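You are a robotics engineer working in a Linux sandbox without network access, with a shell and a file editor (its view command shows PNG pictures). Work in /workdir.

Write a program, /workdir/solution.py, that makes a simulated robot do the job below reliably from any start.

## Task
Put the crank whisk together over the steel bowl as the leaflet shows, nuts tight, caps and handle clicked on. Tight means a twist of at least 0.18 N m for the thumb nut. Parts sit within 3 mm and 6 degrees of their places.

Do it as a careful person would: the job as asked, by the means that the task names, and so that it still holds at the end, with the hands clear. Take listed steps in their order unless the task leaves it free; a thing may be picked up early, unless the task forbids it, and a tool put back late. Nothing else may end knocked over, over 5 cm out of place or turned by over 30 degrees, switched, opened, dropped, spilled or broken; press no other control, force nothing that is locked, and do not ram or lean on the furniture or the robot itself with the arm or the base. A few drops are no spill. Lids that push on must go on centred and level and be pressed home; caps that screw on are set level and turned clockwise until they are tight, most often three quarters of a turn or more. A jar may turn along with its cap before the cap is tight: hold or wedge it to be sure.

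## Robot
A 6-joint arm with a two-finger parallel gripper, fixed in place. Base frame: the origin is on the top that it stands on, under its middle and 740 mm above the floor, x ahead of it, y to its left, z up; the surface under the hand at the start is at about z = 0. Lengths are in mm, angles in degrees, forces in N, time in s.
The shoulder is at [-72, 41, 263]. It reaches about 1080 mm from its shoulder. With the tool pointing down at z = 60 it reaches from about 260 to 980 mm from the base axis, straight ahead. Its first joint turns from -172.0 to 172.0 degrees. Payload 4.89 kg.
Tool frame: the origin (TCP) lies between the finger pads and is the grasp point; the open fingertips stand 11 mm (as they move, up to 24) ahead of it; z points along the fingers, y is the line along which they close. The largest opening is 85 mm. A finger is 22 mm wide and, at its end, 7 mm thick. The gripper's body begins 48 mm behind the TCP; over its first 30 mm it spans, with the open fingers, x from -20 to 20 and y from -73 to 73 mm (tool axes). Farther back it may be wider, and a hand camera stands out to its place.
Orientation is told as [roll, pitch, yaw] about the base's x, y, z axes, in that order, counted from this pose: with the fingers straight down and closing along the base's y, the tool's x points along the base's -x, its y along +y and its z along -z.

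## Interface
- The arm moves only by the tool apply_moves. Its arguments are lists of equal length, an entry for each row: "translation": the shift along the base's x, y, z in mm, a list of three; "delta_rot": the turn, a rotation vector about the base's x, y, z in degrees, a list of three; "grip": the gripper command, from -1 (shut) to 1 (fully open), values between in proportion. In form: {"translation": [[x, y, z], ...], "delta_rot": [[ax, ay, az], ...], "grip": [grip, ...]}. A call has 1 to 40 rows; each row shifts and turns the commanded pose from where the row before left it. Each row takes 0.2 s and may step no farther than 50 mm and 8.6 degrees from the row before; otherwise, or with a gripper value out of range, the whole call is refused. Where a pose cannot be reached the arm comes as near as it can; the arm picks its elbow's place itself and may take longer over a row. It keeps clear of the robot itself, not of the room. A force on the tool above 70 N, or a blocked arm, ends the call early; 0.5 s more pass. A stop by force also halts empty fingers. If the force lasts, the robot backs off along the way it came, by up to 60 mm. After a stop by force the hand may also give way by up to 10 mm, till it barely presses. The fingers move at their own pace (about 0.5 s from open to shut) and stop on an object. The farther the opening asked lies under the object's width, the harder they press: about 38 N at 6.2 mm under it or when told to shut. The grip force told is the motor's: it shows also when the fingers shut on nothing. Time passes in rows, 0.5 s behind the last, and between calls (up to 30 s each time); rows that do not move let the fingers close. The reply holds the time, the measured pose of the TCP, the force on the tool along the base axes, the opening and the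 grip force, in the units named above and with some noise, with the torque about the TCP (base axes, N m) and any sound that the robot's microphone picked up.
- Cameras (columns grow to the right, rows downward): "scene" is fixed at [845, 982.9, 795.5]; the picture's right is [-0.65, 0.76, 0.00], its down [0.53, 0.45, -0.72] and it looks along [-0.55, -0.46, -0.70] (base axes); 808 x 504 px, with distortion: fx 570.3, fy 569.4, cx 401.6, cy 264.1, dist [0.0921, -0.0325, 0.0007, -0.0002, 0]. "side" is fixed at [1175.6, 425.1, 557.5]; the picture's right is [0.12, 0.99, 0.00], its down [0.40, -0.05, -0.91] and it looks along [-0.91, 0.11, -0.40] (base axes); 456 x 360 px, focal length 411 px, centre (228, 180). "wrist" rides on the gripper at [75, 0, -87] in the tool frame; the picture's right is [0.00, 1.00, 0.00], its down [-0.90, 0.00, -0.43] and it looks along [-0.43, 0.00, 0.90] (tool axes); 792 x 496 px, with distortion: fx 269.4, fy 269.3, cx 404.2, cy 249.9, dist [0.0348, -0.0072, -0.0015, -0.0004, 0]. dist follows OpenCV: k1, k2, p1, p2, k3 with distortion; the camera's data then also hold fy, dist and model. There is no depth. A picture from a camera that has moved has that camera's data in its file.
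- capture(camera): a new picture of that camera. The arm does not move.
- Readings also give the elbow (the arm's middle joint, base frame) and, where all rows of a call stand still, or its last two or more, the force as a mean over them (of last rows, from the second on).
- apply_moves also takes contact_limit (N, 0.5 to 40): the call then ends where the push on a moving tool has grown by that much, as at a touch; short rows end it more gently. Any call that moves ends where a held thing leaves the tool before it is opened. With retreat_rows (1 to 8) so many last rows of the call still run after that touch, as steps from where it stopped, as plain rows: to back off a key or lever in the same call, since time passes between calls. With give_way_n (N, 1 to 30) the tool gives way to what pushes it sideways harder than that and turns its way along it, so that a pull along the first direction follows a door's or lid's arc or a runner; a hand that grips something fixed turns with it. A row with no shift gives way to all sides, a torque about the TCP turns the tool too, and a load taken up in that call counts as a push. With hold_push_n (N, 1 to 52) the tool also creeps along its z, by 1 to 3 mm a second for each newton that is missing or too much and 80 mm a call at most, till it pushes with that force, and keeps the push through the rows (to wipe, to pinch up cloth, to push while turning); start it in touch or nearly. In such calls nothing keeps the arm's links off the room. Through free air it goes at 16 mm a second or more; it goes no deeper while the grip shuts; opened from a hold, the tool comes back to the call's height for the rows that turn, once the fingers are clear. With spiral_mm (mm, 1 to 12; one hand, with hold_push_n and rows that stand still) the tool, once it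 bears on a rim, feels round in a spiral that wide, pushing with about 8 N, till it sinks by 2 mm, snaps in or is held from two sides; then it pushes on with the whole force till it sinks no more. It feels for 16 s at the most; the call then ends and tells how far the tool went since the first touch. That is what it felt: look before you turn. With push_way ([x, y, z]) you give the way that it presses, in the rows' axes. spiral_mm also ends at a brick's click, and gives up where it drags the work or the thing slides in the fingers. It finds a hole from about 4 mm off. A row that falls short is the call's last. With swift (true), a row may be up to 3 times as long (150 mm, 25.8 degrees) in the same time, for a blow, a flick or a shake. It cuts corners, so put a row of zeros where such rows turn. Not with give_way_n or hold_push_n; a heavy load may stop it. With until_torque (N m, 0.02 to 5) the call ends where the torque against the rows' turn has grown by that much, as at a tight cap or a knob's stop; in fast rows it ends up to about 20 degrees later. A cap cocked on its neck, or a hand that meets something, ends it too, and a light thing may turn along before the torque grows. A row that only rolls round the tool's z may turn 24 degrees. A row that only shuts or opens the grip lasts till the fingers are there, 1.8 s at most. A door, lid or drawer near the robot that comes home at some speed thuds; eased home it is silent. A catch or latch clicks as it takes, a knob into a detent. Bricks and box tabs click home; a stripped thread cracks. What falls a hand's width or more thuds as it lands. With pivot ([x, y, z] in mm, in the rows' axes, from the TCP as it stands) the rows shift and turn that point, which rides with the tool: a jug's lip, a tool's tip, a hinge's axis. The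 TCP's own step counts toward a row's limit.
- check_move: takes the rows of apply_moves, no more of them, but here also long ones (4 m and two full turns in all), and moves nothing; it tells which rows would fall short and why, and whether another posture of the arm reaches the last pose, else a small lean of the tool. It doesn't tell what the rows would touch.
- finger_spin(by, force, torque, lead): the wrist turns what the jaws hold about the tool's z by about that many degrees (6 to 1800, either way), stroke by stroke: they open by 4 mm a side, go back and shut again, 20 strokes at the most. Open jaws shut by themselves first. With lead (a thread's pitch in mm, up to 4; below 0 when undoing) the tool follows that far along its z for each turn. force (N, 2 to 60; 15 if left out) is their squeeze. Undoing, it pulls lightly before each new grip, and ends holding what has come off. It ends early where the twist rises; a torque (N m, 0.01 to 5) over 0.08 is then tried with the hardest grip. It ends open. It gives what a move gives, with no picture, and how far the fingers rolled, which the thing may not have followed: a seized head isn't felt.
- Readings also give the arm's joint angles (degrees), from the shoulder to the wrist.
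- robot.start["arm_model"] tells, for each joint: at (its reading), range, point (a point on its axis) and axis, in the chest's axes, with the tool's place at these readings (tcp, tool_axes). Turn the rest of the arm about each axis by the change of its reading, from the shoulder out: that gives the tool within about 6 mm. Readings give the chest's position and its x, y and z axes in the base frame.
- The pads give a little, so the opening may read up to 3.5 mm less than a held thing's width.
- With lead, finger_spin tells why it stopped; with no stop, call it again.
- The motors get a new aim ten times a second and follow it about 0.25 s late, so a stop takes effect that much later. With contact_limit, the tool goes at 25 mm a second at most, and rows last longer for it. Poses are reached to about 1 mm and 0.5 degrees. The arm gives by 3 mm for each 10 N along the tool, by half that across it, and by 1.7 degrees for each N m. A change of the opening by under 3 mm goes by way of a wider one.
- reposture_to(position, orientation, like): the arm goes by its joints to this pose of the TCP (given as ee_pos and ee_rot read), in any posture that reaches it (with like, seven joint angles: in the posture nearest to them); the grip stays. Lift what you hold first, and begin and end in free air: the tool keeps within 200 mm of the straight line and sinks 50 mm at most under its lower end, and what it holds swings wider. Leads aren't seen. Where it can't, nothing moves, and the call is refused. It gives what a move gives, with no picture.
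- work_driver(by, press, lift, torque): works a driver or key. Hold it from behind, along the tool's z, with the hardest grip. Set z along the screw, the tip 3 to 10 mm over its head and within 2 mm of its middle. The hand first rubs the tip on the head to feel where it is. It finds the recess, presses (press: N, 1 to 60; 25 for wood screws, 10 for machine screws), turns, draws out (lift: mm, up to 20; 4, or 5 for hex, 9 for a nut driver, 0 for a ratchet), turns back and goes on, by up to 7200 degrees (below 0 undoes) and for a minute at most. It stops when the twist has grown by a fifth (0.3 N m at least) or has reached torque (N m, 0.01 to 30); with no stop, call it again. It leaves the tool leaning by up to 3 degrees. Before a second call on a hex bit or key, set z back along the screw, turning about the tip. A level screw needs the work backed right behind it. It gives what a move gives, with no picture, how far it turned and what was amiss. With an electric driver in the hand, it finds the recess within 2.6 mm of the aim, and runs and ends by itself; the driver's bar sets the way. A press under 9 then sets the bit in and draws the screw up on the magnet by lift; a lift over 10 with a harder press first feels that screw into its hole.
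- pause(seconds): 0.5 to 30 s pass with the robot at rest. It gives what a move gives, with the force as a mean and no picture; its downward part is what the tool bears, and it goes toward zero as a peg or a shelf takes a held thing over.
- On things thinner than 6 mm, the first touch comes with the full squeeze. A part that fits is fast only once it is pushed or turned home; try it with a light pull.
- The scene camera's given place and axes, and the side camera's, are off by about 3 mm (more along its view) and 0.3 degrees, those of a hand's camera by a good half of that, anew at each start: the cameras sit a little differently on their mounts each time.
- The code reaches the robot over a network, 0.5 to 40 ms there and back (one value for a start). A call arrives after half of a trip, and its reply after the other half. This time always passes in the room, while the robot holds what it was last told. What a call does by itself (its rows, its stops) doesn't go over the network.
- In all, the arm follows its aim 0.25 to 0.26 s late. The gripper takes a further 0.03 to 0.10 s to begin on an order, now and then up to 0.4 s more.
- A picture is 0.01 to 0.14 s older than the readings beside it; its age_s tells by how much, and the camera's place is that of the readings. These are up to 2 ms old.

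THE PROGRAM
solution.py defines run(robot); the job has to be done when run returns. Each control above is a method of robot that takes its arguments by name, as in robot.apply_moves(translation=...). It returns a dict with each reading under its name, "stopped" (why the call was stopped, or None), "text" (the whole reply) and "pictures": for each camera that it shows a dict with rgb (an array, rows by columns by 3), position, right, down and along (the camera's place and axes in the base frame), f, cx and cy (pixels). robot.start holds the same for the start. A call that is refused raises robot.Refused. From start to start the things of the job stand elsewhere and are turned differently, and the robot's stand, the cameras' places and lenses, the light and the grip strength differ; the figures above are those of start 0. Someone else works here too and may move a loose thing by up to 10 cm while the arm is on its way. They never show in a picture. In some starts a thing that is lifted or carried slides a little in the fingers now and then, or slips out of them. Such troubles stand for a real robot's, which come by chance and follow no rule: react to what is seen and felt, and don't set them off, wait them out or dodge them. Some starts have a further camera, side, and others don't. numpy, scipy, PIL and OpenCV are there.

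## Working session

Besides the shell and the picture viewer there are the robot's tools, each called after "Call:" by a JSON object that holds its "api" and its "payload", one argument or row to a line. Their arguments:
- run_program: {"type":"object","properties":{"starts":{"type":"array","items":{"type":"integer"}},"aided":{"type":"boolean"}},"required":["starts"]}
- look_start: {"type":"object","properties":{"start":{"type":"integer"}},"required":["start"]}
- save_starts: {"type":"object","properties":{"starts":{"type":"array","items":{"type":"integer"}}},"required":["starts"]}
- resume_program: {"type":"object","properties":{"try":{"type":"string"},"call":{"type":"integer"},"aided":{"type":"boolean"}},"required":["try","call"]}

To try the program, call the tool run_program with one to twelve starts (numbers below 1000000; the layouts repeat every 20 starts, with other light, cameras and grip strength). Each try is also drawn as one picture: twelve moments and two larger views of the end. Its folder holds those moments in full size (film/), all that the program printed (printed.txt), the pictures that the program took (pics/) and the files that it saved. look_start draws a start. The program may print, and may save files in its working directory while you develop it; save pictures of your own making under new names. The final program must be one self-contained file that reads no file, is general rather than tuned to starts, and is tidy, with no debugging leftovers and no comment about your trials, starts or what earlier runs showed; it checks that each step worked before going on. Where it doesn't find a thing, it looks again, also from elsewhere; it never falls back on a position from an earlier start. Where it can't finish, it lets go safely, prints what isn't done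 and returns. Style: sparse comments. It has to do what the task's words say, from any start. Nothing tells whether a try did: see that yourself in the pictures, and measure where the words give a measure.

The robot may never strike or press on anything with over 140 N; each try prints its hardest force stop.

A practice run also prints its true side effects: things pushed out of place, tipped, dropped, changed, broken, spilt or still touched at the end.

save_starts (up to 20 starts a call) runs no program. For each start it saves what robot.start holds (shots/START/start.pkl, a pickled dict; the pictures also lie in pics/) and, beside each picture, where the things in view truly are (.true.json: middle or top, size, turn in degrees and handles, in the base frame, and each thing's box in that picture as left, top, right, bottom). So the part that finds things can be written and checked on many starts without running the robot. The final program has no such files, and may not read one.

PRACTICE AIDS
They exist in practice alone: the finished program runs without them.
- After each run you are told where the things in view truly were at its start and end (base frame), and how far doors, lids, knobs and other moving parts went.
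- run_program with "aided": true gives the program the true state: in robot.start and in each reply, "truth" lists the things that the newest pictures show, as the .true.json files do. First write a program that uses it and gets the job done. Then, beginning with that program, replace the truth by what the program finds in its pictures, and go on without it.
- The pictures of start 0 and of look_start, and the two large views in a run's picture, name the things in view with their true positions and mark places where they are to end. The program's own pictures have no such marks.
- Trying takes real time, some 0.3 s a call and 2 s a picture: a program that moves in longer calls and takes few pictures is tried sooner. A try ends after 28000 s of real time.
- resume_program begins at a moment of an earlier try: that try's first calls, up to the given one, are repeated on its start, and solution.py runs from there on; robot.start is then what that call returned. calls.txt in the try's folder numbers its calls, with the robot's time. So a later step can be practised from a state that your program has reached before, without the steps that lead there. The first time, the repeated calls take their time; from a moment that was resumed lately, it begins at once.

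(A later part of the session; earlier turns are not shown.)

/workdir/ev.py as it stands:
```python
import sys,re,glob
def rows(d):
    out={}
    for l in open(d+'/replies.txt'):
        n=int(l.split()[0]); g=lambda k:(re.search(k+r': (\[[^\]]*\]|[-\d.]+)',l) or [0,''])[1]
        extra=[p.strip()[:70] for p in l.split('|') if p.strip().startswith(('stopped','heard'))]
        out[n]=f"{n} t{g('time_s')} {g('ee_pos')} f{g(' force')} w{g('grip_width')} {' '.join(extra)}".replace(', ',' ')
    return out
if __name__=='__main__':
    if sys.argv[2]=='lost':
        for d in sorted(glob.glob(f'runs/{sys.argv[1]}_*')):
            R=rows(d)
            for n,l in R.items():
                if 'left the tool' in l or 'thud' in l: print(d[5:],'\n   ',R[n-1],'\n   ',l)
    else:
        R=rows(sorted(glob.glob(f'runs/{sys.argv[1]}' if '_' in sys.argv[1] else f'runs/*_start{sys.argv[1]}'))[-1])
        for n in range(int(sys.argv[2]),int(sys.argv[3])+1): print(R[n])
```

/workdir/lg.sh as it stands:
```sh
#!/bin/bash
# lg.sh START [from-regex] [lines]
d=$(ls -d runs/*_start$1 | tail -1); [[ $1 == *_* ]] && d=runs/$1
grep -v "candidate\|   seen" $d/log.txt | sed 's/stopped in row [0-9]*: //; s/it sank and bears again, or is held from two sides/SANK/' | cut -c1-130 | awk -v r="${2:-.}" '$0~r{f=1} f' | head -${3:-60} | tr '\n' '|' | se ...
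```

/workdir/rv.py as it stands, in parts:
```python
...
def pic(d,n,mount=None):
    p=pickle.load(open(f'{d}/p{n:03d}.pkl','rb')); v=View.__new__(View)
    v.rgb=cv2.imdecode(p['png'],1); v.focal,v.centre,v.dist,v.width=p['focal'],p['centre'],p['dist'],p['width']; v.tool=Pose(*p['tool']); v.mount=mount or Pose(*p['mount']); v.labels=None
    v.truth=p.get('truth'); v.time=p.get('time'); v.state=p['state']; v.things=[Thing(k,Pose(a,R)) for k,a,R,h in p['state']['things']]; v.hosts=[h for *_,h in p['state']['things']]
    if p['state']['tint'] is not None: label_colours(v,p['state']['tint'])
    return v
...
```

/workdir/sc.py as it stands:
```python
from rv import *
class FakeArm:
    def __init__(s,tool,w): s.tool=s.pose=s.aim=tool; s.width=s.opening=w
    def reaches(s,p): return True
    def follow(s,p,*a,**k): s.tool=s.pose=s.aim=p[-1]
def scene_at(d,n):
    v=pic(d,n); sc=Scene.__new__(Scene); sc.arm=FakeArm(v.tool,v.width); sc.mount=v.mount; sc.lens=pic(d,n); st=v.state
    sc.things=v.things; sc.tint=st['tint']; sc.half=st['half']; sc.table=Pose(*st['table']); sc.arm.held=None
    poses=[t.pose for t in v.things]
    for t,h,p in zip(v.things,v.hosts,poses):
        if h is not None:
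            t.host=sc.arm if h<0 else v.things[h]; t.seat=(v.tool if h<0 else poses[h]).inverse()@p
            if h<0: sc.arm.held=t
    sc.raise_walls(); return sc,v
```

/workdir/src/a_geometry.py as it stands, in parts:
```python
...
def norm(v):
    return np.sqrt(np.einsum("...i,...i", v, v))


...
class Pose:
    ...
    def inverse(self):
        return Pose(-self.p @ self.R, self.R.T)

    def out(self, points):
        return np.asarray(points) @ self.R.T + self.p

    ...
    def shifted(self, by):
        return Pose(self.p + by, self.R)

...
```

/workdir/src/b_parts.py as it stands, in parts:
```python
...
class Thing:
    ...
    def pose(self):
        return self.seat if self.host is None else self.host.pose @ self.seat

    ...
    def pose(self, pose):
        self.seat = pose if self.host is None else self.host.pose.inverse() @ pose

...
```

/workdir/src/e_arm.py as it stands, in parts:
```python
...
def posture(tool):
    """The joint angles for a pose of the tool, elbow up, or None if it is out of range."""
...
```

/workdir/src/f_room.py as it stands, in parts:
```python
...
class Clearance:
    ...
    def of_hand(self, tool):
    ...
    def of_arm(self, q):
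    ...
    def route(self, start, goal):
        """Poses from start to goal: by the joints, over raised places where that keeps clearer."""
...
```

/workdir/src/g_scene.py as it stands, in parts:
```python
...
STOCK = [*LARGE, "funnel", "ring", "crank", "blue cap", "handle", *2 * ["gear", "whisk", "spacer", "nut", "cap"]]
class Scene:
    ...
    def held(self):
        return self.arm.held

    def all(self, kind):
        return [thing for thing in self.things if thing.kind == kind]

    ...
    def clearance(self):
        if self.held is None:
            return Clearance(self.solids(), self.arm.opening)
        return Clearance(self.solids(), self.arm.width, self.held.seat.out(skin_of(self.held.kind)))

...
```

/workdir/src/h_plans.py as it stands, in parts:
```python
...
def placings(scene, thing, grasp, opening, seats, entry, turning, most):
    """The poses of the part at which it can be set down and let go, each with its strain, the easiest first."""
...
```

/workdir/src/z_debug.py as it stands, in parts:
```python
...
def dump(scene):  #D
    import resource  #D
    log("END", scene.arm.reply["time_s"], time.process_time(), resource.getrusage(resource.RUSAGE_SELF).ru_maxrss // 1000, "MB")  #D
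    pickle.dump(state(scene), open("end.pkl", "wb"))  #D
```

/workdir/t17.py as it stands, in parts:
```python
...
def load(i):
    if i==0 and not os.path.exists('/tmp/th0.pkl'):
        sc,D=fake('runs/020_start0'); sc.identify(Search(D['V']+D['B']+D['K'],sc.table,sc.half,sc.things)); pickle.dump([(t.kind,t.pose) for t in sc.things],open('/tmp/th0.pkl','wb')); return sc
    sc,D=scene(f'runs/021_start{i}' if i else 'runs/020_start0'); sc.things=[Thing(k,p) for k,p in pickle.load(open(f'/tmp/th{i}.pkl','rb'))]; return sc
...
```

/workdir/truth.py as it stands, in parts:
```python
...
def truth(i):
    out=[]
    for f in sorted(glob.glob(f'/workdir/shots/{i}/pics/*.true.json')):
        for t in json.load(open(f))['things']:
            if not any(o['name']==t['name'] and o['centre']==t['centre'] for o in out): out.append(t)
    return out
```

```bash
cd /workdir && ./lg.sh 14 "== nut 0" 130; ./lg.sh 4 "== crank 0" 75
```

```text
== nut 0 395.10 86.84|plan nut 0 46 2.55 ([0 0 70.0])|pic 49|confirm [703.1 148.2 0] [0.4 0.2 0] 1 0.74|width 30 28|pic 50|held [-0.2 0 0] 0.68|pic 51|in hand [-1.1 0 1.2] [0 -1.0 0]|pic 52|in hand [0.3 0 -0.3] [0 0.9 0]|host [17.7 1.0 0] 0 -1|at [1.3 0.3 6.5] [-0.2 3.2 3.0]|spun 178 45.40|spun 174.90 45.40|! call 189 the twist at the wrist rose to the torque asked for|spun 174.50 42.40|pic 53|check [0 0 0.3] 0.62 1
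== nut 0 587.40 91.16|plan nut 8 46 2.33 ([0 0 70.0])|pic 54|confirm [697.5 210.8 0] [-0.1 0.4 0] 1 0.62|width 30.30 28|pic 55|held [-0.1 0 0] 0.62|pic 56|in hand [0 0 0] [0 0.2 0]|pic 57|in hand [-0.3 0 0.8] [0 1.3 0]|pic 58|confirm [540.7 -164.1 0] [-0.3 0 0] 1 0.69|plan nut 0 46 1.01 ([0 0 70.0])|pic 59|confirm [540.8 -164.3 0] [0.1 -0.2 0] 1 0.67|width 30.20 28|pic 60|held [0.2 0 0] 0.80|pic 61|in hand [-0.2 -0.1 0.3] [0 0.6 0]|pic 62|in hand [-0.3 0 0.4] [0 0.3 0]|pic 63|confirm [540.3 -164.7 0] [-0.3 -0.3 0] 1 0.71|plan nut 0 46 1.01 ([0 0 70.0])|pic 64|confirm [540.1 -164.6 0] [-0.2 0.1 0] 1 0.70|width 30 28|pic 65|held [0.8 0 0] 0.79|pic 66|in hand [-0.2 0 0.3] [0 0.7 0]|pic 67|in hand [-0.3 0 0.3] [0 0.2 0]|pic 68|confirm [539.9 -164.0 0] [-0.2 -0.3 0] 1 0.71|plan nut 0 46 1.01 ([0 0 70.0])|pic 69|confirm [539.9 -164.1 0] [0.1 0 0] 1 0.69|width 29.50 28|pic 70|held [0.2 0 0] 0.74|pic 71|in hand [0 0 0.1] [0 1.1 0]|pic 72|in hand [-0.1 0 0.2] [0 0.4 0]|pic 73|confirm [540.2 -163.3 0] [0.2 0.3 0] 1 0.66|plan nut 0 46 1.01 ([0 0 70.0])|pic 74|confirm [540.1 -163.7 0] [-0.1 -0.4 0] 1 0.71|width 29.50 28|pic 75|held [0.1 0 0] 0.82|! call 278 the held thing left the tool|TROUBLE the nut slipped out of the fingers
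== nut 1 742.40 119.45|pic 76|pic 77|pic 78|gone ()|plan nut 0 46 1.01 ([0 0 70.0])|pic 79|confirm [538.0 -164.5 0] [1.0 -0.9 0] 1 0.68|width 27.90 28|pic 80|held [-0.2 0 0] 0.81|pic 81|in hand [-0.6 0 0.8] [0 0.1 0]|pic 82|in hand [-0.4 0 0.4] [0 0.2 0]|pic 83|confirm [540.4 -162.9 0] [-0.1 -0.4 0] 1 0.70|plan nut 0 46 1.01 ([0 0 70.0])|pic 84|confirm [540.5 -162.8 0] [0.1 0 0] 1 0.68|width 27.60 28|pic 85|held [-0.1 0 0] 0.79|pic 86|in hand [-0.4 0 0.6] [0 0.3 0]|pic 87|in hand [-0.4 0 0.6] [0 0 0]|pic 88|confirm [539.8 -162.5 0] [-0.6 0 0] 1 0.69|plan nut 0 46 1.01 ([0 0 70.0])|pic 89|confirm [540.0 -162.5 0] [0.3 0.1 0] 1 0.72|width 27.70 28|pic 90|held [-0.1 0 0] 0.81|pic 91|in hand [-0.4 0 0.5] [0 0.2 0]|pic 92|in hand [-0.4 0 0.5] [0 0 0]|pic 93|confirm [540.5 -163.9 0] [-0.1 0 0] 1 0.67|plan nut 0 46 1.01 ([0 0 70.0])|pic 94|confirm [540.6 -163.9 0] [0 -0.1 0] 1 0.70|width 27.40 28|pic 95|held [0.2 0 0] 0.72|pic 96|in hand [-0.4 0 0.5] [0 0.2 0]|pic 97|in hand [-0.5 0 0.5] [0 -0.1 0]|pic 98|confirm [539.9 -162.8 0] [-0.2 -0.1 0] 1 0.68|plan nut 0 46 1.01 ([0 0 70.0])|
== crank 0 1192.40 128.65|plan crank 0 39.50 2.21 ([0 0 70.0])|pic 107|confirm [631.9 -376.5 0] [1.2 0.4 0] 0.52 0.50|width 21.90 21.50|pic 108|held [-0.4 0 0] 0.47|pic 109|in hand [-0.1 -0.1 0] [0.1 -0.1 -0.2]|pic 110|in hand [-2.0 -0.1 1.1] [0.2 -0.3 -0.1]|host [-0.1 0.4 0] 0.79 -1|at [0.6 0.4 56.1] [-1.6 1.1 8.1]|at [0.9 0.3 56.0] [-1.4 0 8.6]|! call 408 SANK|felt [2.4 -1.4 0] [-0.2 -0.5 1.6]|pic 111|check [0.5 0.4 -0.2] 0.39 0.92|pic 112|pic 113|pic 114|measure crank [0.4 0.6 0] [0 0 -1.5] 0.35 3
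== handle 0 1265 133.14|plan handle 0 40.50 2.11 ([0 0 70.0])|pic 115|confirm [886.1 -150.9 0] [-0.3 -0.2 0] 1 0.61|width 24.70 22.50|pic 116|held [-0.7 0 0] 0.27|pic 117|in hand [-0.8 0 1.0] [0 -0.9 0]|pic 118|in hand [-0.8 -0.1 0.6] [0 -1.5 0]|host [-0.4 -0.2 0] 0.35 -1|at [0.2 -0.7 16.7] [0.7 0.3 7.8]|at [0.2 -0.7 16.7] [1.3 -0.8 7.6]|felt [1.2 -1.0 14.7] [0.6 1.7 6.8]|at [0.9 -1.7 14.4] [-0.1 -0.3 5.4]|! call 429 SANK|felt [-2.9 -1.2 3.7] [-0.4 0.1 1.2]|push 12 [-2.8 -1.5 3.1] [-2.4 1.8 12.1]|push 20 [-2.7 -1.6 2.9] [-3.0 -0.9 19.3]|push 30 [-2.5 -1.8 2.7] [-3.9 0 29.8]|push 40 [-2.5 -1.9 2.5] [-5.6 1.7 39.3]|! call 435 None heard: thud|pic 119|check [1.6 2.7 -0.3] 0.14 -1
== blue cap 0 1342.50 136.13|plan blue cap 0 39 1.71 ([0 0 70.0])|pic 120|confirm [729.9 -320.0 0] [0 -0.4 0] 1 0.94|width 20.60 21|pic 121|held [0 0 0] 0.60|! call 441 the held thing left the tool|TROUBLE the blue cap slipped out of the fingers
== blue cap 1 1357.10 137.53|pic 122|pic 123|pic 124|gone ((rack 0.55))|plan blue cap 0 39 1.72 ([0 0 70.0])|pic 125|confirm [741.4 -344.5 0] [0.9 -0.5 0] 1 0.92|width 20.90 21|pic 126|held [-1.4 0 0] 0.52|pic 127|in hand [-0.4 -0.1 0.6] [0 0.1 0]|pic 128|in hand [-0.5 -0.2 0.5] [0 0 0]|host [0.2 0.1 0] 0.83 -1|at [0.9 -0.3 11.9] [-1.1 0.2 5.9]|at [0.9 -0.3 11.9] [0.1 -0.1 5.5]|felt [3.3 -2.3 11.6] [0.1 1.6 6.9]|
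```

```bash
cd /workdir && python3 ev.py 0 45 48 | cut -c1-200; grep "^46 " runs/023_start0/replies.txt | cut -c1-700; python3 - <<'EOF'
from sc import *
d='runs/023_start0'
sc,v=scene_at(d,19); print(v.truth if not isinstance(v.truth,list) else v.truth[:3])
t=sc.held; goal=sc.all('stand')[0].pose@Pose(18*Z); print(sc.all('stand')[0].pose.p,sc.all('stand')[0].pose.yaw)
P=placings(sc,t,t.seat.inverse(),22,[goal],5,0,8); C=sc.clearance()
tool=P[0][1].shifted(40*Z)@t.seat.inverse()
for T in C.route(v.tool,tool): print(T.p,posture(T),round(C.of_hand(T)),round(C.of_arm(posture(T))))
EOF
```

```text
45 t144.5 [-77.3 261.8 100.5] f[0.1 0.5 -0.6] w10.8 
46 t147.9 [37.3 407.5 100.6] f[0.6 0.0 1.0] w0.0 stopped in row 10: the force on the tool passed its limit at 70 N (the
47 t151.9 [101.1 424.1 239.7] f[-1.1 -0.6 -0.1] w85.5 
48 t154.4 [-66.7 493.1 212.3] f[-0.6 -0.2 0.3] w85.5 
46 time_s: 147.9 | ee_pos: [37.3, 407.5, 100.6] | ee_rot: [2.1, -0.2, 29.4] | force: [0.6, 0.0, 1.0] | ft_torque: [0.04, 0.02, 0.0] | grip_width: 0.0 | gripper_force: 30.3 | joint angles: [73.2, 11.2, 0.0, 139.1, 151.9, 88.6, 43.8] | elbow: [77.2, 79.9, 680.9] | joints allow a turn about the tool's z of: [130.0, -220.0] | chest position: [0.0, 0.1, 262.9] | chest axes: [[1.0, -0.0001, 0.0], [0.0001, 1.0, 0.0001], [0.0, -0.0001, 1.0]] | stops so far: 1, the hardest at 70 N | stopped in row 10: the force on the tool passed its limit at 70 N (the readings are from after the stop); the commanded pose is now the measured one
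[{'name': 'whisk stand', 'centre': [121.0, 401.0, 79.0], 'size': [310.0, 140.0, 158.0], 'yaw': 154.0, 'tilt': 0, 'foot_top_z': [0.0, 158.0]}, {'name': 'bowl ring', 'centre': [-64.0, 214.0, 75.0], 'size': [112.0, 112.0, 11.0], 'yaw': 73.0, 'tilt': 0, 'foot_top_z': [69.0, 81.0]}, {'name': 'footed steel bowl', 'centre': [-244.0, 371.0, 52.0], 'size': [199.0, 199.0, 103.0], 'yaw': 45.0, 'tilt': 0, 'foot_top_z': [0.0, 103.0]}]
[120.77 401.56   0.  ] 153.56602960586406
[-61.28 292.27 102.12] [ 87.32  -0.26 151.59 151.37  89.81  69.16] 36 32
[-42.3  321.69 102.66] [ 84.13   2.63 148.39 151.06  89.84  63.4 ] 36 32
[-20.43 349.79 102.13] [ 80.94   5.53 145.2  150.75  89.87  57.64] 36 32
[  4.21 376.26 100.54] [ 77.74   8.42 142.   150.44  89.91  51.88] 12 32
[ 31.5  400.85  97.87] [ 74.55  11.32 138.8  150.13  89.94  46.12] 0 32
[ 61.26 423.29  94.16] [ 71.35  14.21 135.6  149.82  89.97  40.36] 3 32
[ 93.31 443.34  89.4 ] [ 68.16  17.11 132.4  149.51  90.    34.59] 33 32
```

View /workdir/runs/023_start0/film.png

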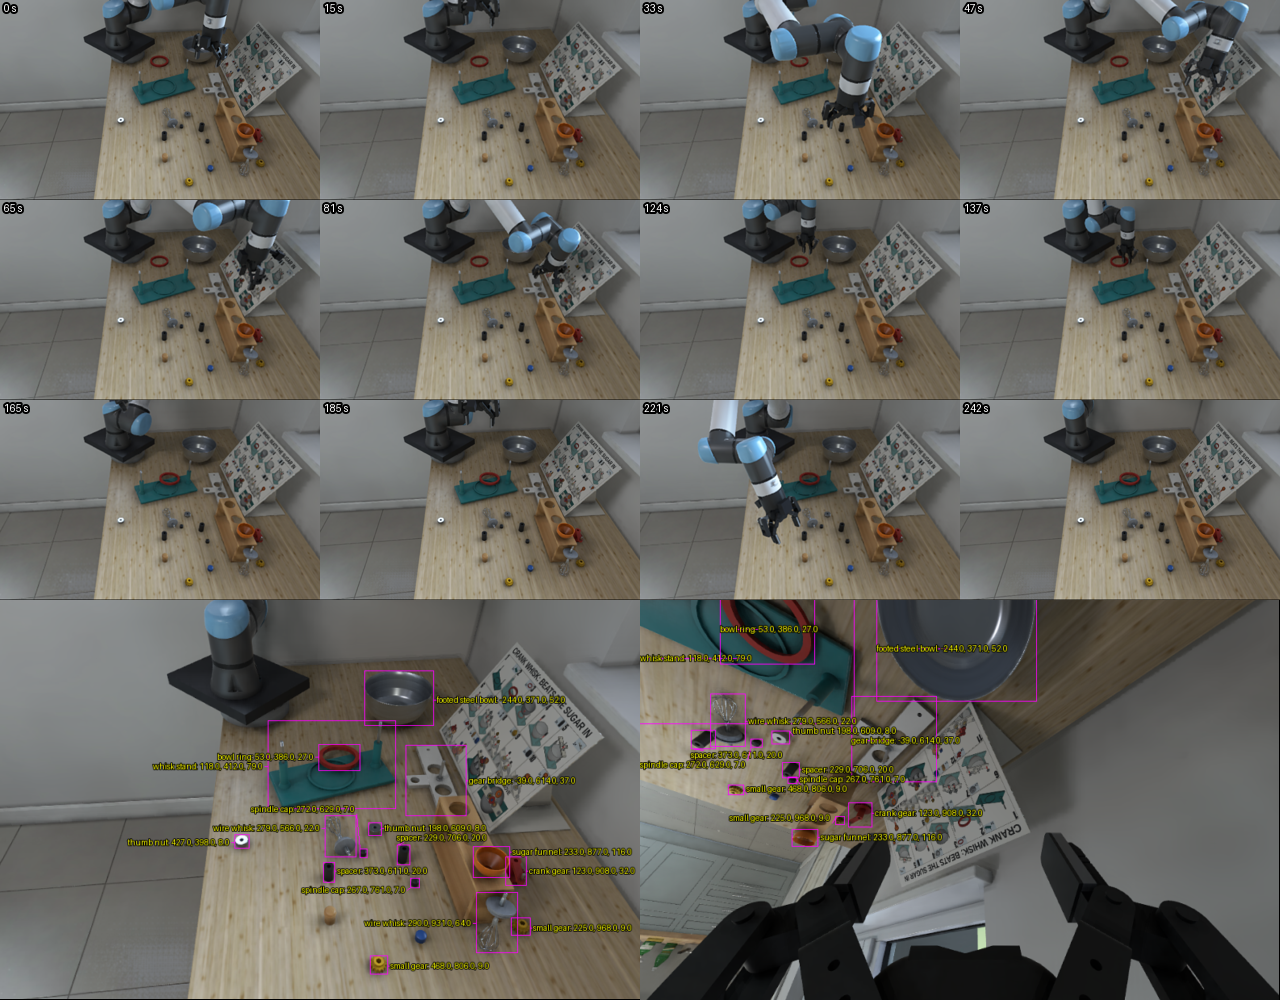

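```bash
cd /workdir
for s in 1 8 12; do echo "--- $s"; n=$(grep -n "passed its limit" runs/023_start$s/replies.txt | head -1 | cut -d: -f1); python3 ev.py $s $((n-2)) $n | cut -c1-110; grep -v "candidate\|seen" runs/023_start$s/log.txt | grep -B9 "passed its limit" | head -9 | tr '\n' '|' | tr -s ' '; echo; done; ./lg.sh 9 "== whisk 0" 100
```

```text
--- 1
385 t1125.4 [426.4 292.1 270.9] f[4.9 1.2 50.7] w7.8 
386 t1126.2 [425.9 294.0 270.8] f[8.2 1.0 59.7] w7.8 
387 t1127.1 [425.6 293.5 270.8] f[0.9 0.8 2.9] w7.8 stopped in row 1: the force on the tool passed its limit a
 at [-5.2 -3.5 72.8] [0.8 -1.0 4.4]| ! call 375 stopped in row 5: it sank and bears again, or is held from two sides| felt [-1.2 -1.9 24.3] [-0.1 -0.5 -0.5]| at [-1.1 -1.9 24.1] [0.2 -0.7 7.1]| ! call 377 stopped in row 5: it sank and bears again, or is held from two sides| felt [6.9 0.7 17.8] [0.2 0.1 0.2]| pic 89| in hand [0.0 -0.4 -1.4] [0.2 1.5 0.3]| host [0.2 0.2 0.0] 0.88 -1.00|
--- 8
369 t1055.4 [470.3 276.2 190.5] f[-7.2 -0.3 29.1] w15.9 
370 t1057.1 [470.4 276.2 190.3] f[-9.7 -0.4 40.8] w15.9 
371 t1057.8 [470.4 276.9 191.3] f[1.4 0.4 1.1] w15.9 heard: pop stopped in row 1: the force on the tool passed
 pic 92| in hand [0.5 0.0 -0.8] [0.0 -2.6 0.0]| host [-1.4 -0.5 0.0] 0.73 -1.00| ! call 366 None heard: snap| at [0.1 -0.4 1.9] [-2.3 0.6 2.7]| push 12 [-0.1 -0.3 1.7] [-4.8 -1.0 10.1]| push 20 [0.8 0.1 -2.2] [-4.1 -1.0 15.9]| push 30 [0.9 0.3 -3.2] [-7.2 -0.3 29.1]| push 40 [1.0 0.3 -3.4] [-9.7 -0.4 40.8]|
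--- 12
402 t1166.4 [305.8 99.3 197.0] f[-7.1 -2.4 30.0] w15.8 
403 t1168.1 [306.1 99.1 191.0] f[-6.7 -0.4 38.6] w15.8 
404 t1169.0 [307.0 100.0 191.1] f[-0.2 0.5 3.1] w15.8 heard: pop stopped in row 2: the force on the tool passe
 host [-0.8 2.1 0.0] 0.86 -1.00| at [1.2 -0.0 9.7] [-0.1 -1.0 4.9]| at [1.0 -0.2 9.7] [0.8 0.9 5.5]| ! call 399 stopped in row 5: it sank and bears again, or is held from two sides heard: snap| felt [-0.7 0.8 0.5] [0.6 0.0 0.3]| push 12 [-0.5 0.7 0.3] [-3.1 -0.6 12.0]| push 20 [-0.3 0.7 0.3] [-6.3 -0.3 21.6]| push 30 [0.1 1.0 0.2] [-7.1 -2.4 30.0]| push 40 [0.5 0.8 -5.8] [-6.7 -0.4 38.6]|
== whisk 0 765.20 79.33|plan whisk 60 27 5.42 ([0 0 70.0])|pic 64|confirm [740.2 122.9 25.5] [-0.3 -0.4 0] 0.87 0.66|width 8.60 9|pic 65|held [-0.5 0 -0.2] 0.45|! call 217 the held thing left the tool|TROUBLE the whisk slipped out of the fingers
== whisk 1 792.20 83.70|pic 66|pic 67|pic 68|gone ()|plan whisk 45 27 3.76 ([0 0 70.0])|pic 69|confirm [620.4 83.3 25.1] [0.2 1.1 0] 1 0.75|width 8.40 9|pic 70|held [-0.8 0 0.7] 0.84|pic 71|in hand [-0.5 0 0.6] [0.1 0.1 0.1]|pic 72|in hand [-0.3 0 0.4] [0 0 0]|host [0.7 0 0] 0.95 -1|at [-0.6 0.8 60.3] [1.0 -0.6 0.3]|at [0.1 0.4 25.1] [1.7 1.0 -0.9]|at [-0.6 0.3 6.8] [0.3 -0.1 -0.1]|at [-0.1 0.9 0.3] [-0.5 0.6 5.0]|pic 73|check [-0.1 0.4 0.7] 0.64 -1|pic 74|pic 75|pic 76|measure whisk [-0.7 0.1 0] [0 0 0] 0.63 3
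== whisk 0 880.40 96.65|plan whisk 75 27 6.66 ([0 0 70.0])|pic 77|confirm [802.5 389.6 25.1] [0.3 0 0] 0.92 0.55|width 8.30 9|pic 78|held [0.2 0 0] 0.66|pic 79|in hand [0.3 0 -0.3] [0 -0.4 0]|pic 80|in hand [2.8 -0.3 -2.4] [0 1.0 0.1]|host [0 0 0] 0 -1|at [-0.2 -0.1 66.3] [0.3 0.1 -0.6]|at [-0.5 0.2 33.1] [-0.2 0.6 -0.3]|at [-0.1 0 14.0] [0.3 0 -1.1]|at [0.8 -0.2 6.9] [2.7 -1.8 1.4]|at [0.9 -0.2 3.9] [3.7 -1.1 3.9]|at [0.9 -0.2 3.8] [2.9 -0.8 4.1]|felt [2.6 -0.7 3.4] [0.1 -2.1 4.7]|pic 81|in hand [0.3 -0.1 0.1] [0 0.2 0.1]|host [0.5 -0.3 0] 0 -1|at [0.4 -0.2 66.1] [0.1 0.2 0]|at [0.1 0.1 33.0] [-0.3 -0.7 -0.4]|at [0.3 0.2 13.8] [-0.5 -0.5 -0.4]|at [1.0 -0.2 11.5] [1.6 -0.3 3.7]|at [1.1 -0.3 11.3] [3.0 -0.8 4.5]|! call 291 SANK|felt [2.4 -0.9 3.3] [0.1 -0.3 0]|at [2.5 -0.9 3.3] [-1.4 -0.1 5.0]|! call 293 SANK|felt [2.5 -1.7 3.5] [0.5 1.0 -0.1]|pic 82|in hand [0.3 0 0] [0 0.3 0.1]|host [1.0 0 0] 0 -1|at [0.2 0 66.1] [0 0.5 0.3]|at [-0.1 0.1 33.3] [-1.0 -0.1 0.4]|at [0.1 0.2 13.4] [0.6 -0.5 -0.6]|at [1.2 -0.2 11.3] [3.4 -1.1 4.7]|at [1.3 -0.3 11.2] [2.8 -1.5 5.1]|! call 313 SANK|felt [2.1 -0.7 3.2] [-0.1 -0.2 0.9]|at [2.1 -0.7 3.1] [-0.1 -0.8 5.1]|! call 315 SANK|felt [1.0 -1.9 3.3] [0.8 1.3 0.8]|TROUBLE it does not go in
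== whisk 1 1040.10 100.49|pic 83|in hand [-2.8 0.2 4.3] [0 5.6 0.1]|pic 84|confirm [647.3 -150.1 24.6] [3.0 4.0 0] 0.80 0.29|plan whisk 60 27 3.82 ([0 0 70.0])|pic 85|confirm [649.8 -147.0 24.6] [2.5 3.1 0] 0.94 0.63|width 8.90 9|pic 86|held [-1.4 0 0.7] 0.73|pic 87|in hand [-0.9 0 1.0] [0 -0.6 0]|pic 88|in hand [-0.2 0.2 0.3] [-0.1 -0.1 -0.1]|host [0.3 0.1 0] 0.94 -1|at [0.8 0.5 65.0] [0.3 0.3 0.4]|at [0.7 0.6 32.3] [-0.9 0 -1.1]|at [0.6 0.5 13.6] [0.8 0.4 -0.5]|
```

```bash
cd /workdir && for s in 9 12; do grep -v "candidate\|seen" runs/023_start$s/log.txt | grep -B6 -A3 "grasp missed" | tr '\n' '|' | tr -s ' '; echo; done; ./lg.sh 1 "== cap 1" 45; python3 ev.py 1 508 522 | cut -c1-100; grep "^515 " runs/023_start1/replies.txt | cut -c1-900
```

```text
 check [0.6 0.5 0.9] 0.83 1.00|== bowl 0 143.90 47.69| plan bowl 12.00 38 1.34 ([0.0 0.0 70.0])| pic 22| confirm [115.5 319.4 0.0] [4.3 4.8 0.0] 1.00 0.90| width 0.00 2|TROUBLE the grasp missed|== bowl 1 160.90 48.70| plan bowl 12.00 38 1.34 ([0.0 0.0 70.0])| pic 23|
 check [0.9 -1.4 2.1] 0.78 1.00|== bowl 0 152.50 53.44| plan bowl 12.00 38 1.29 ([0.0 0.0 70.0])| pic 22| confirm [72.5 416.0 0.0] [1.0 0.8 0.0] 1.00 0.88| width 0.10 2|TROUBLE the grasp missed|== bowl 1 180.40 54.38| plan bowl 12.00 38 1.29 ([0.0 0.0 70.0])| pic 23|
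== cap 1 1379 146.80|pic 118|pic 119|pic 120|gone ()|pic 121|pic 122|pic 123|pic 124|gone ()|pic 125|pic 126|pic 127|pic 128|pic 129|pic 130|pic 131|pic 132|pic 133|pic 134|pic 135|pic 136|gone ()|pic 137|pic 138|pic 139|pic 140|pic 141|pic 142|pic 143|pic 144|pic 145|pic 146|pic 147|pic 148|gone ()|pic 149|pic 150|pic 151|pic 152|pic 153|pic 154|pic 155|pic 156|TROUBLE the cap is not to be found|
508 t1435.6 [923.7 144.9 259.1] f[-0.5 0.4 0.4] w84.9 
509 t1437.9 [924.6 13.1 260.1] f[0.6 -0.3 -0.5] w84.9 
510 t1441.7 [693.1 87.6 229.1] f[-0.2 -0.1 -0.4] w84.9 
511 t1448.0 [910.8 -124.0 228.8] f[0.7 -0.3 -0.3] w84.9 
512 t1451.0 [779.8 -123.4 227.4] f[-0.5 0.8 -0.2] w84.9 
513 t1457.0 [779.9 -122.7 419.8] f[-0.4 0.5 0.5] w84.9 
514 t1463.1 [440.8 293.6 419.1] f[0.5 0.5 0.1] w84.9 
515 t1466.7 [439.2 293.2 420.7] f[-0.3 0.5 -0.5] w84.9 
516 t1470.4 [439.8 292.3 420.2] f[1.4 -0.3 0.9] w84.9 
517 t1474.1 [440.9 292.6 420.2] f[0.0 1.0 0.1] w84.9 
518 t1489.2 [794.4 -14.2 259.9] f[-1.1 -0.1 0.6] w84.9 
519 t1493.0 [693.3 41.4 227.8] f[-0.2 0.5 -0.7] w84.9 
520 t1496.8 [824.1 218.5 227.4] f[-0.6 -0.6 -0.3] w84.9 
521 t1500.6 [923.6 143.9 258.9] f[0.2 0.5 -0.1] w84.9 
522 t1503.0 [795.1 143.2 258.1] f[0.2 -0.2 -0.8] w84.9 
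515 time_s: 1466.7 | ee_pos: [439.2, 293.2, 420.7] | ee_rot: [-0.3, -5.0, -7.3] | force: [-0.3, 0.5, -0.5] | ft_torque: [-0.01, -0.03, 0.02] | grip_width: 84.9 | gripper_force: 0.0 | joint angles: [22.9, -6.1, 0.0, 100.7, 98.8, 92.8, 30.2] | elbow: [13.2, -9.6, 686.2] | joints allow a turn about the tool's z of: [140.0, -200.0] | chest position: [-0.0, 0.1, 262.9] | chest axes: [[1.0, 0.0, 0.0], [0.0, 1.0, 0.0], [0.0, 0.0, 1.0]] | stops so far: 1, the hardest at 72 N
```

```bash
cd /workdir && cat > tv.py <<'EOF'
from sc import *
MID={'stand':[0,0,79],'ring':[0,0,5.5],'bowl':[0,0,51.6],'bridge':[0,27.5,36.5],'spacer':[0,0,20],'whisk':[0,0,-33.5],'gear':[0,0,9],'crank':[14.5,0,31.5],'funnel':[0,0,31.5],'nut':[0,0,8],'cap':[0,0,7],'blue cap':[0,0,8],'handle':[0,0,18.5]}
def raw(d,n): return pickle.load(open(f'{d}/p{n:03d}.pkl','rb'))
def count(d): return len(glob.glob(d+'/p[0-9]*.pkl'))
def terr(kind,pose,T):
    if kind not in MID or not T: return None
    c=pose.out(MID[kind]); C=[t for t in T if KIND.get(t['name'])==kind]
    if not C: return None
    t=min(C,key=lambda t:norm(np.array(t['centre'])-c)); return np.array(t['centre'])-c,t
if __name__=='__main__':
  if sys.argv[1]=='held':
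    for d in sorted(glob.glob(f'runs/{sys.argv[2]}_*')):
        first=None; out=[]
        for n in range(1,count(d)+1):
            p=raw(d,n); H=[(k,Pose(a,R)) for k,a,R,h in p['state']['things'] if h==-1]
            if not H: first=None; continue
            k,P=H[0]; tool=Pose(*p['tool']); e=terr(k,P,p['truth'])
            if e is None: continue
            if first is None: first=tool.inverse()@P
            P0=tool@first; e,t=terr(k,P0,p['truth'])
            if norm(e)>1.7 or abs(t['tilt']-P0.tilt)>2.5: out.append(f"{n}{k[:4]} w{e.round(1)} t{(e@tool.R).round(1)} tilt{t['tilt']:.0f}/{P0.tilt:.0f}")
        print(d[9:],' | '.join(out).replace('  ',' '))
EOF
python3 tv.py held 023
```

```text
start0 
start1 23bowl w[ 0.9 -2.  1.2] t[ 2.2 -0.7 -1. ] tilt1/0 | 24bowl w[ 0.7 -2.8 1.4] t[ 2.9 -0.5 -1.4] tilt1/0 | 30bowl w[ 0.2 -0.2 1.7] t[-0.2 -0.5 -1.6] tilt1/0 | 85whis w[1.5 0.7 0.1] t[-1.2 1.1 0.3] tilt85/78 | 86whis w[0.5 0.2 0.3] t[-0.5 0.3 -0.2] tilt85/78 | 87whis w[ 1.  1. -1.5] t[-1.9 0.7 -0.1] tilt12/6 | 88whis w[-0.2 -0.7 0.2] t[ 0.3 -0.6 0.2] tilt12/6 | 89whis w[-14.3 -4.2  1.2] t[ 9.6 -0.6 11.4] tilt7/5 | 90whis w[ -1.8  0. -15. ] t[ 9.8 0.1 11.5] tilt81/94 | 108gear w[ 2.2 0.6 -0.3] t[-2.1 -0.3 -0.8] tilt3/0
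start12 18ring w[-0.4 2.3 0.3] t[-2.1 -0. -0.9] tilt0/0 | 19ring w[-0.6 3.1 -0.7] t[-3.2 0.1 -0.2] tilt1/0 | 20ring w[ 2.5 1.9 -0.8] t[-3.2 0.3 -0.1] tilt1/0 | 28bowl w[-0.6 -2.4 2.4] t[ 2.5 -0.3 -2.4] tilt1/1 | 29bowl w[-1. -2.8 2.8] t[ 2.9 -0.1 -2.9] tilt1/0 | 30bowl w[-1.6 2.1 2.5] t[ 2.5 0.2 -2.6] tilt1/0 | 31bowl w[-1.7 1.7 2.9] t[ 2.4 -0.3 -2.9] tilt1/0 | 99cap w[0.2 0.1 6.6] t[-1.1 0.1 -6.5] tilt1/0
start14 19ring w[-0.4 0.2 2. ] t[ 0.7 0. -1.9] tilt1/0 | 27bowl w[-1.3 -1.7 1.3] t[ 2.1 -0.8 -1.2] tilt1/1 | 28bowl w[-2.1 -0.8 1.3] t[ 2.1 0.4 -1.4] tilt1/0 | 29bowl w[-1.8 0.2 0.9] t[ 1.8 -0. -1. ] tilt1/1
start2 39spac w[ 0.5 -0.6 1.7] t[-0.6 0.5 -1.7] tilt0/0
start3 28bowl w[1.8 0.8 1.5] t[-1.9 -0. -1.5] tilt1/1 | 29bowl w[2. 0.5 2. ] t[-2. -0.5 -2. ] tilt1/0 | 30bowl w[ 2.4 -1.2 0.9] t[-2.7 -0.3 -0.9] tilt3/1 | 74whis w[-1. -0.4 -1.6] t[-0.7 -0.9 1.5] tilt0/0
start4 23bowl w[1.5 1.1 1.4] t[-1.8 0.1 -1.5] tilt1/1 | 24bowl w[1. 0.6 1.9] t[-1.2 -0.3 -1.9] tilt1/0 | 25bowl w[ 1.4 -0.1 1.7] t[-1.4 0. -1.7] tilt1/1 | 68whis w[-0.9 -0.8 2.1] t[ 1.  0.3 -2.2] tilt85/84 | 69whis w[0. 0.9 1.5] t[ 0.7 0.3 -1.5] tilt86/85 | 90gear w[ 0.1 0.3 -1.7] t[-0.2 0.2 1.7] tilt0/1 | 105funn w[1.4 1.1 0.2] t[-1.8 0.2 -0.2] tilt2/2 | 110cran w[-1.2 -1. -1. ] t[ 0.1 -1.5 1. ] tilt1/0
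start5 24bowl w[ 0.4 -1.2 -5.7] t[-0.1 -0.1 5.9] tilt1/0 | 25bowl w[-0. -1. -5.7] t[-0.6 0.5 5.7] tilt1/1 | 33spac w[-0.6 1.3 -1.6] t[ 0.4 -0.4 2.1] tilt1/0 | 64whis w[-1.5 -0.9 -0.7] t[ 1.8 0.1 -0.6] tilt86/87 | 73whis w[ 0.5 -1.2 1.3] t[ 1. -0.3 -1.5] tilt85/85 | 74whis w[-2.3 1.2 0.8] t[ 1.2 -0.3 2.4] tilt8/4
start8 23bowl w[-0.1 2.8 2.1] t[-2.8 -0.3 -2.1] tilt1/0 | 24bowl w[-0.8 2.8 1.8] t[-2.8 0.4 -1.9] tilt1/0 | 25bowl w[1.6 2.4 2.2] t[-2.7 0.4 -2.4] tilt1/0 | 93cap w[-2.2 -0.9 4.5] t[ 3.1 -0.6 -4. ] tilt1/3
start9 18ring w[ 2.1 -0.1 0.4] t[-1.6 0.2 -1.4] tilt0/0 | 19ring w[ 5.9 -0.8 -4.8] t[-7.5 0.3 1.3] tilt9/0 | 20ring w[ 3.4 -4. -4.8] t[-7.1 0.1 0.9] tilt6/5 | 28bowl w[-0.4 -0.4 2.8] t[ 0.5 -0.3 -2.8] tilt1/0 | 29bowl w[-0.4 -0.8 2.3] t[ 0.9 -0.3 -2.3] tilt1/0 | 30bowl w[-0.  0.7 2.4] t[ 0.5 0. -2.5] tilt1/0 | 31bowl w[-1.2 0.6 2.2] t[ 1.3 -0.8 -2.1] tilt1/0 | 72whis w[-0.2 -0. -1.8] t[-1.1 0.  1.4] tilt0/0 | 81whis w[-1.6 1.3 0.3] t[0.8 0.6 1.8] tilt2/0 | 96gear w[ 0.3 -0.4 3.7] t[-0.4 0.2 -3.7] tilt1/1 | 97gear w[0.5 0.4 4.4] t[ 0.3 0.5 -4.4] tilt1/1 | 98gear w[-0.  0.3 4.3] t[ 0.3 0. -4.3] tilt1/1 | 99gear w[ 0.7 -0.3 4.2] t[-0.3 -0. -4.2] tilt4/6
```

```bash
cd /workdir && cat > t23.py <<'EOF'
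from tv import *
import collections
S=collections.defaultdict(list)
for d in sorted(glob.glob('runs/023_*')):
    run=[]
    for n in range(1,count(d)+2):
        p=raw(d,n) if n<=count(d) else None
        H=[(k,Pose(a,R)) for k,a,R,h in p['state']['things'] if h==-1] if p else []
        if H and p['truth'] and terr(*H[0],p['truth']): run.append((n,H[0][0],H[0][1],Pose(*p['tool']),terr(*H[0],p['truth'])))
        else:
            if len(run)>=3: S[run[0][1]].append((d[14:],run))
            run=[]
pickle.dump({k:[(d,[r[0] for r in run]) for d,run in v] for k,v in S.items()},open('/tmp/held.pkl','wb'))
for k,v in S.items():
    print(k,len(v))
    for i,name in ((0,' before held-fit'),(1,' after held-fit '),(2,' after regard 1 ')):
        E=np.array([r[i][4][0]@r[i][3].R for d,r in v]); print('  ',name,'median',np.median(E,0).round(1),'mad*1.5',(1.5*np.median(abs(E-np.median(E,0)),0)).round(1),'max',abs(E).max(0).round(1))
EOF
python3 t23.py; ./lg.sh 9 "== gear 0" 45
```

```text
ring 9
    before held-fit median [-0.   0.2 -0.5] mad*1.5 [0.6 0.3 0.1] max [2.1 0.6 1.4]
    after held-fit  median [-0.4  0.1  0.4] mad*1.5 [0.6 0.2 0.4] max [5.8 0.6 2.3]
    after regard 1  median [-0.2 -0.  -0.4] mad*1.5 [0.5 0.3 0.6] max [1.9 0.3 3.4]
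bowl 9
    before held-fit median [-0.2 -0.2 -1.5] mad*1.5 [2.4 0.2 0.7] max [2.8 0.8 2.8]
    after held-fit  median [-0.1 -0.3 -1.9] mad*1.5 [1.7 0.4 0.6] max [2.9 0.5 5.9]
    after regard 1  median [-0.7  0.2 -2. ] mad*1.5 [2.4 0.7 0.9] max [2.8 1.8 3. ]
spacer 17
    before held-fit median [ 0.3  0.2 -0. ] mad*1.5 [0.4 0.4 0. ] max [1.1 0.6 0.2]
    after held-fit  median [ 0.4 -0.1  0.1] mad*1.5 [0.4 0.2 0.4] max [0.9 0.7 1.2]
    after regard 1  median [ 0.4 -0.  -0.1] mad*1.5 [0.4 0.5 0.5] max [1.  0.6 2.1]
bridge 8
    before held-fit median [ 0.1  0.2 -0.5] mad*1.5 [0.5 0.3 0.1] max [0.7 0.9 0.6]
    after held-fit  median [ 0.2 -0.  -0.1] mad*1.5 [0.3 0.4 0.3] max [0.5 0.5 0.5]
    after regard 1  median [0.3 0.  0.1] mad*1.5 [0.3 0.2 0.3] max [0.9 0.5 0.6]
nut 61
    before held-fit median [ 0.3 -0.1  0. ] mad*1.5 [0.5 0.3 0. ] max [1.3 0.6 1. ]
    after held-fit  median [ 0.5 -0.  -0.1] mad*1.5 [0.3 0.3 0.5] max [1.3 0.6 0.9]
    after regard 1  median [ 0.5  0.  -0.3] mad*1.5 [0.4 0.2 0.4] max [1.3 0.6 1.7]
whisk 17
    before held-fit median [-0.  -0.1  0.1] mad*1.5 [0.5 0.4 0.5] max [1.8 1.1 1. ]
    after held-fit  median [ 0.7  0.2 -0.4] mad*1.5 [0.7 0.3 1.1] max [2.1 0.7 2.2]
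    after regard 1  median [ 0.5 -0.2 -0.1] mad*1.5 [1.3 0.5 1.1] max [4.3 0.9 6.2]
gear 15
    before held-fit median [-0.4  0.1  0. ] mad*1.5 [0.4 0.3 0. ] max [0.8 0.4 0.8]
    after held-fit  median [-0.   0.  -0.2] mad*1.5 [0.2 0.4 0.3] max [0.8 0.5 0.9]
    after regard 1  median [ 1.2  0.2 -1.2] mad*1.5 [0.7 0.4 1.3] max [2.5 0.7 5.3]
cap 15
    before held-fit median [-0.  -0.1  0. ] mad*1.5 [0.2 0.3 0. ] max [0.7 0.6 0.2]
    after held-fit  median [ 0.  -0.  -0.1] mad*1.5 [0.4 0.2 0.3] max [0.9 0.6 0.7]
    after regard 1  median [ 0.3 -0.1 -0. ] mad*1.5 [0.2 0.3 0.4] max [1.  0.7 1.7]
funnel 6
    before held-fit median [-0.9  0.3 -0.5] mad*1.5 [0.6 0.2 0. ] max [1.5 0.6 0.5]
    after held-fit  median [ 0.4 -0.2 -0.1] mad*1.5 [0.7 0.1 0.4] max [1.1 0.4 0.6]
    after regard 1  median [0.7 0.2 0.4] mad*1.5 [0.1 0.5 0.5] max [0.8 0.6 1. ]
crank 7
    before held-fit median [ 0.2 -0.1 -0.5] mad*1.5 [0.4 0.4 0. ] max [0.6 0.4 0.5]
    after held-fit  median [ 0.5  0.1 -0.1] mad*1.5 [0.2 0.5 0.1] max [0.7 0.5 0.5]
    after regard 1  median [ 0.2 -0.3  0.3] mad*1.5 [0.5 0.5 0.4] max [0.5 1.5 1. ]
== gear 0 1129 105.71|plan gear 0 45 3.24 ([0 0 70.0])|pic 93|confirm [784.9 443.4 0] [-0.6 -0.3 0] 0.94 0.53|width 26.10 27|pic 94|held [-0.2 0 0] 0.38|pic 95|in hand [-1.6 0 1.6] [0 -0.8 0]|pic 96|in hand [-4.1 0.1 -0.7] [0 -5.0 0]|host [-0.6 0 0] 0.52 -1|at [1.1 -0.4 22.8] [0.1 -0.6 4.8]|at [1.3 -0.5 22.8] [0 -0.3 5.4]|! call 375 SANK|felt [2.7 -4.5 10.0] [-0.2 -0.3 -0.3]|at [2.6 -4.5 9.5] [-2.5 -0.8 7.0]|! call 377 SANK|felt [1.9 -6.6 10.1] [0 1.0 0.6]|pic 97|in hand [-0.5 0 0.2] [0 -1.4 0]|host [0.2 -1.1 0] 0.59 -1|at [-0.4 0 22.8] [-0.7 -0.1 5.8]|at [-0.2 0 22.8] [-1.2 0.2 6.2]|! call 387 SANK|felt [2.6 -4.4 9.7] [-1.0 0.2 0.5]|at [2.6 -4.4 9.5] [-1.7 0.5 4.3]|! call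 389 SANK|felt [1.6 -6.8 10.0] [-0.4 0.8 1.3]|pic 98|in hand [-0.5 0 0.4] [0 -1.3 0]|host [0.2 -1.0 0] 0.52 -1|at [1.2 0.6 22.5] [-1.2 0.4 5.5]|at [1.3 0.5 22.5] [-0.4 0.8 5.4]|! call 406 SANK|felt [1.7 -4.7 10.0] [-0.4 -1.0 1.6]|at [1.8 -4.7 9.8] [-0.6 0.6 5.8]|! call 408 SANK|felt [1.6 -6.3 10.0] [-0.4 1.0 2.0]|TROUBLE it does not go in
== gear 1 1257.10 118.81|pic 99|in hand [0.1 -0.1 -0.4] [0 -0.8 0]|pic 100|confirm [670.0 -160.9 0] [-2.7 1.2 0] 1 0.61|
```

```bash
cd /workdir && python3 - <<'EOF'
from tv import *
for s in (9,12):
    d=f'runs/023_start{s}'
    for n in (15,20,22,23,24,27):
        p=raw(d,n); print(s,n,[(t['centre'],t['tilt']) for t in p['truth'] if 'steel' in t['name']],[a.round(1) for k,a,R,h in p['state']['things'] if k=='bowl'])
# survey errors
for d in sorted(glob.glob('runs/023_*')):
    s=int(d.split('start')[1]); T=_truth(s) if False else None
    import truth as TT
    T=TT.truth(s); p=raw(d,17); out=[]
    for k,a,R,h in p['state']['things']:
        e=terr(k,Pose(a,R),T)
        if e is not None and (norm(e[0])>1.6 or k=='stand'): out.append(f'{k}{e[0].round(1)}'+(f" tilt{e[1]['tilt']:.0f}/{Pose(a,R).tilt:.0f}" if k=='whisk' else ''))
    have=[k for k,*_ in p['state']['things']]
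    print(s,'missing',[k for k in dict.fromkeys(STOCK) if have.count(k)<STOCK.count(k)],*out)
EOF
python3 rv.py 1 2 0.8 - 118 119 120 123
```

```text
9 15 [([111.0, 316.0, 52.0], 0)] [array([111.7, 319.7,   0. ])]
9 20 [([111.0, 316.0, 52.0], 0)] [array([111.1, 314.6,   0. ])]
9 22 [([127.0, 347.0, 52.0], 0)] [array([111.1, 314.6,   0. ])]
9 23 [([183.0, 375.0, 52.0], 0)] [array([115.5, 319.4,   0. ])]
9 24 [([183.0, 375.0, 52.0], 0)] []
9 27 [([183.0, 375.0, 52.0], 0)] [array([182.8, 375.3,   0. ])]
12 15 [([72.0, 416.0, 52.0], 0)] [array([ 73.6, 416.6,   0. ])]
12 20 [([72.0, 416.0, 52.0], 0)] [array([ 71.5, 415.2,   0. ])]
12 22 [([72.0, 416.0, 52.0], 0)] [array([ 71.5, 415.2,   0. ])]
12 23 [([107.0, 457.0, 52.0], 0)] [array([ 72.5, 416. ,   0. ])]
12 24 [([107.0, 457.0, 52.0], 0)] []
12 27 [([107.0, 457.0, 52.0], 0)] [array([108. , 456.3,   0. ])]
0 missing [] stand[ 0.2 -0.6  0. ] bowl[-3.2 -0.6  0.4] whisk[ 0.2 -1.7  1. ] tilt17/18 nut[-1.9  0.1  0. ]
1 missing [] stand[-0.1  0.5  0. ]
12 missing [] stand[ 0.  -0.5  0. ]
14 missing [] stand[0.1 0.6 0. ]
2 missing [] stand[-0.5  0.5  0. ] funnel[ 1.5 -0.7  0.5]
3 missing [] stand[-0.1  0.2  0. ] bowl[-0.2 -2.6  0.4]
4 missing [] stand[ 0.2 -0.1  0. ]
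5 missing [] stand[-0.2  0.4  0. ]
8 missing [] stand[0.1 0.1 0. ]
9 missing [] stand[ 0.1  0.3 -0. ]
```

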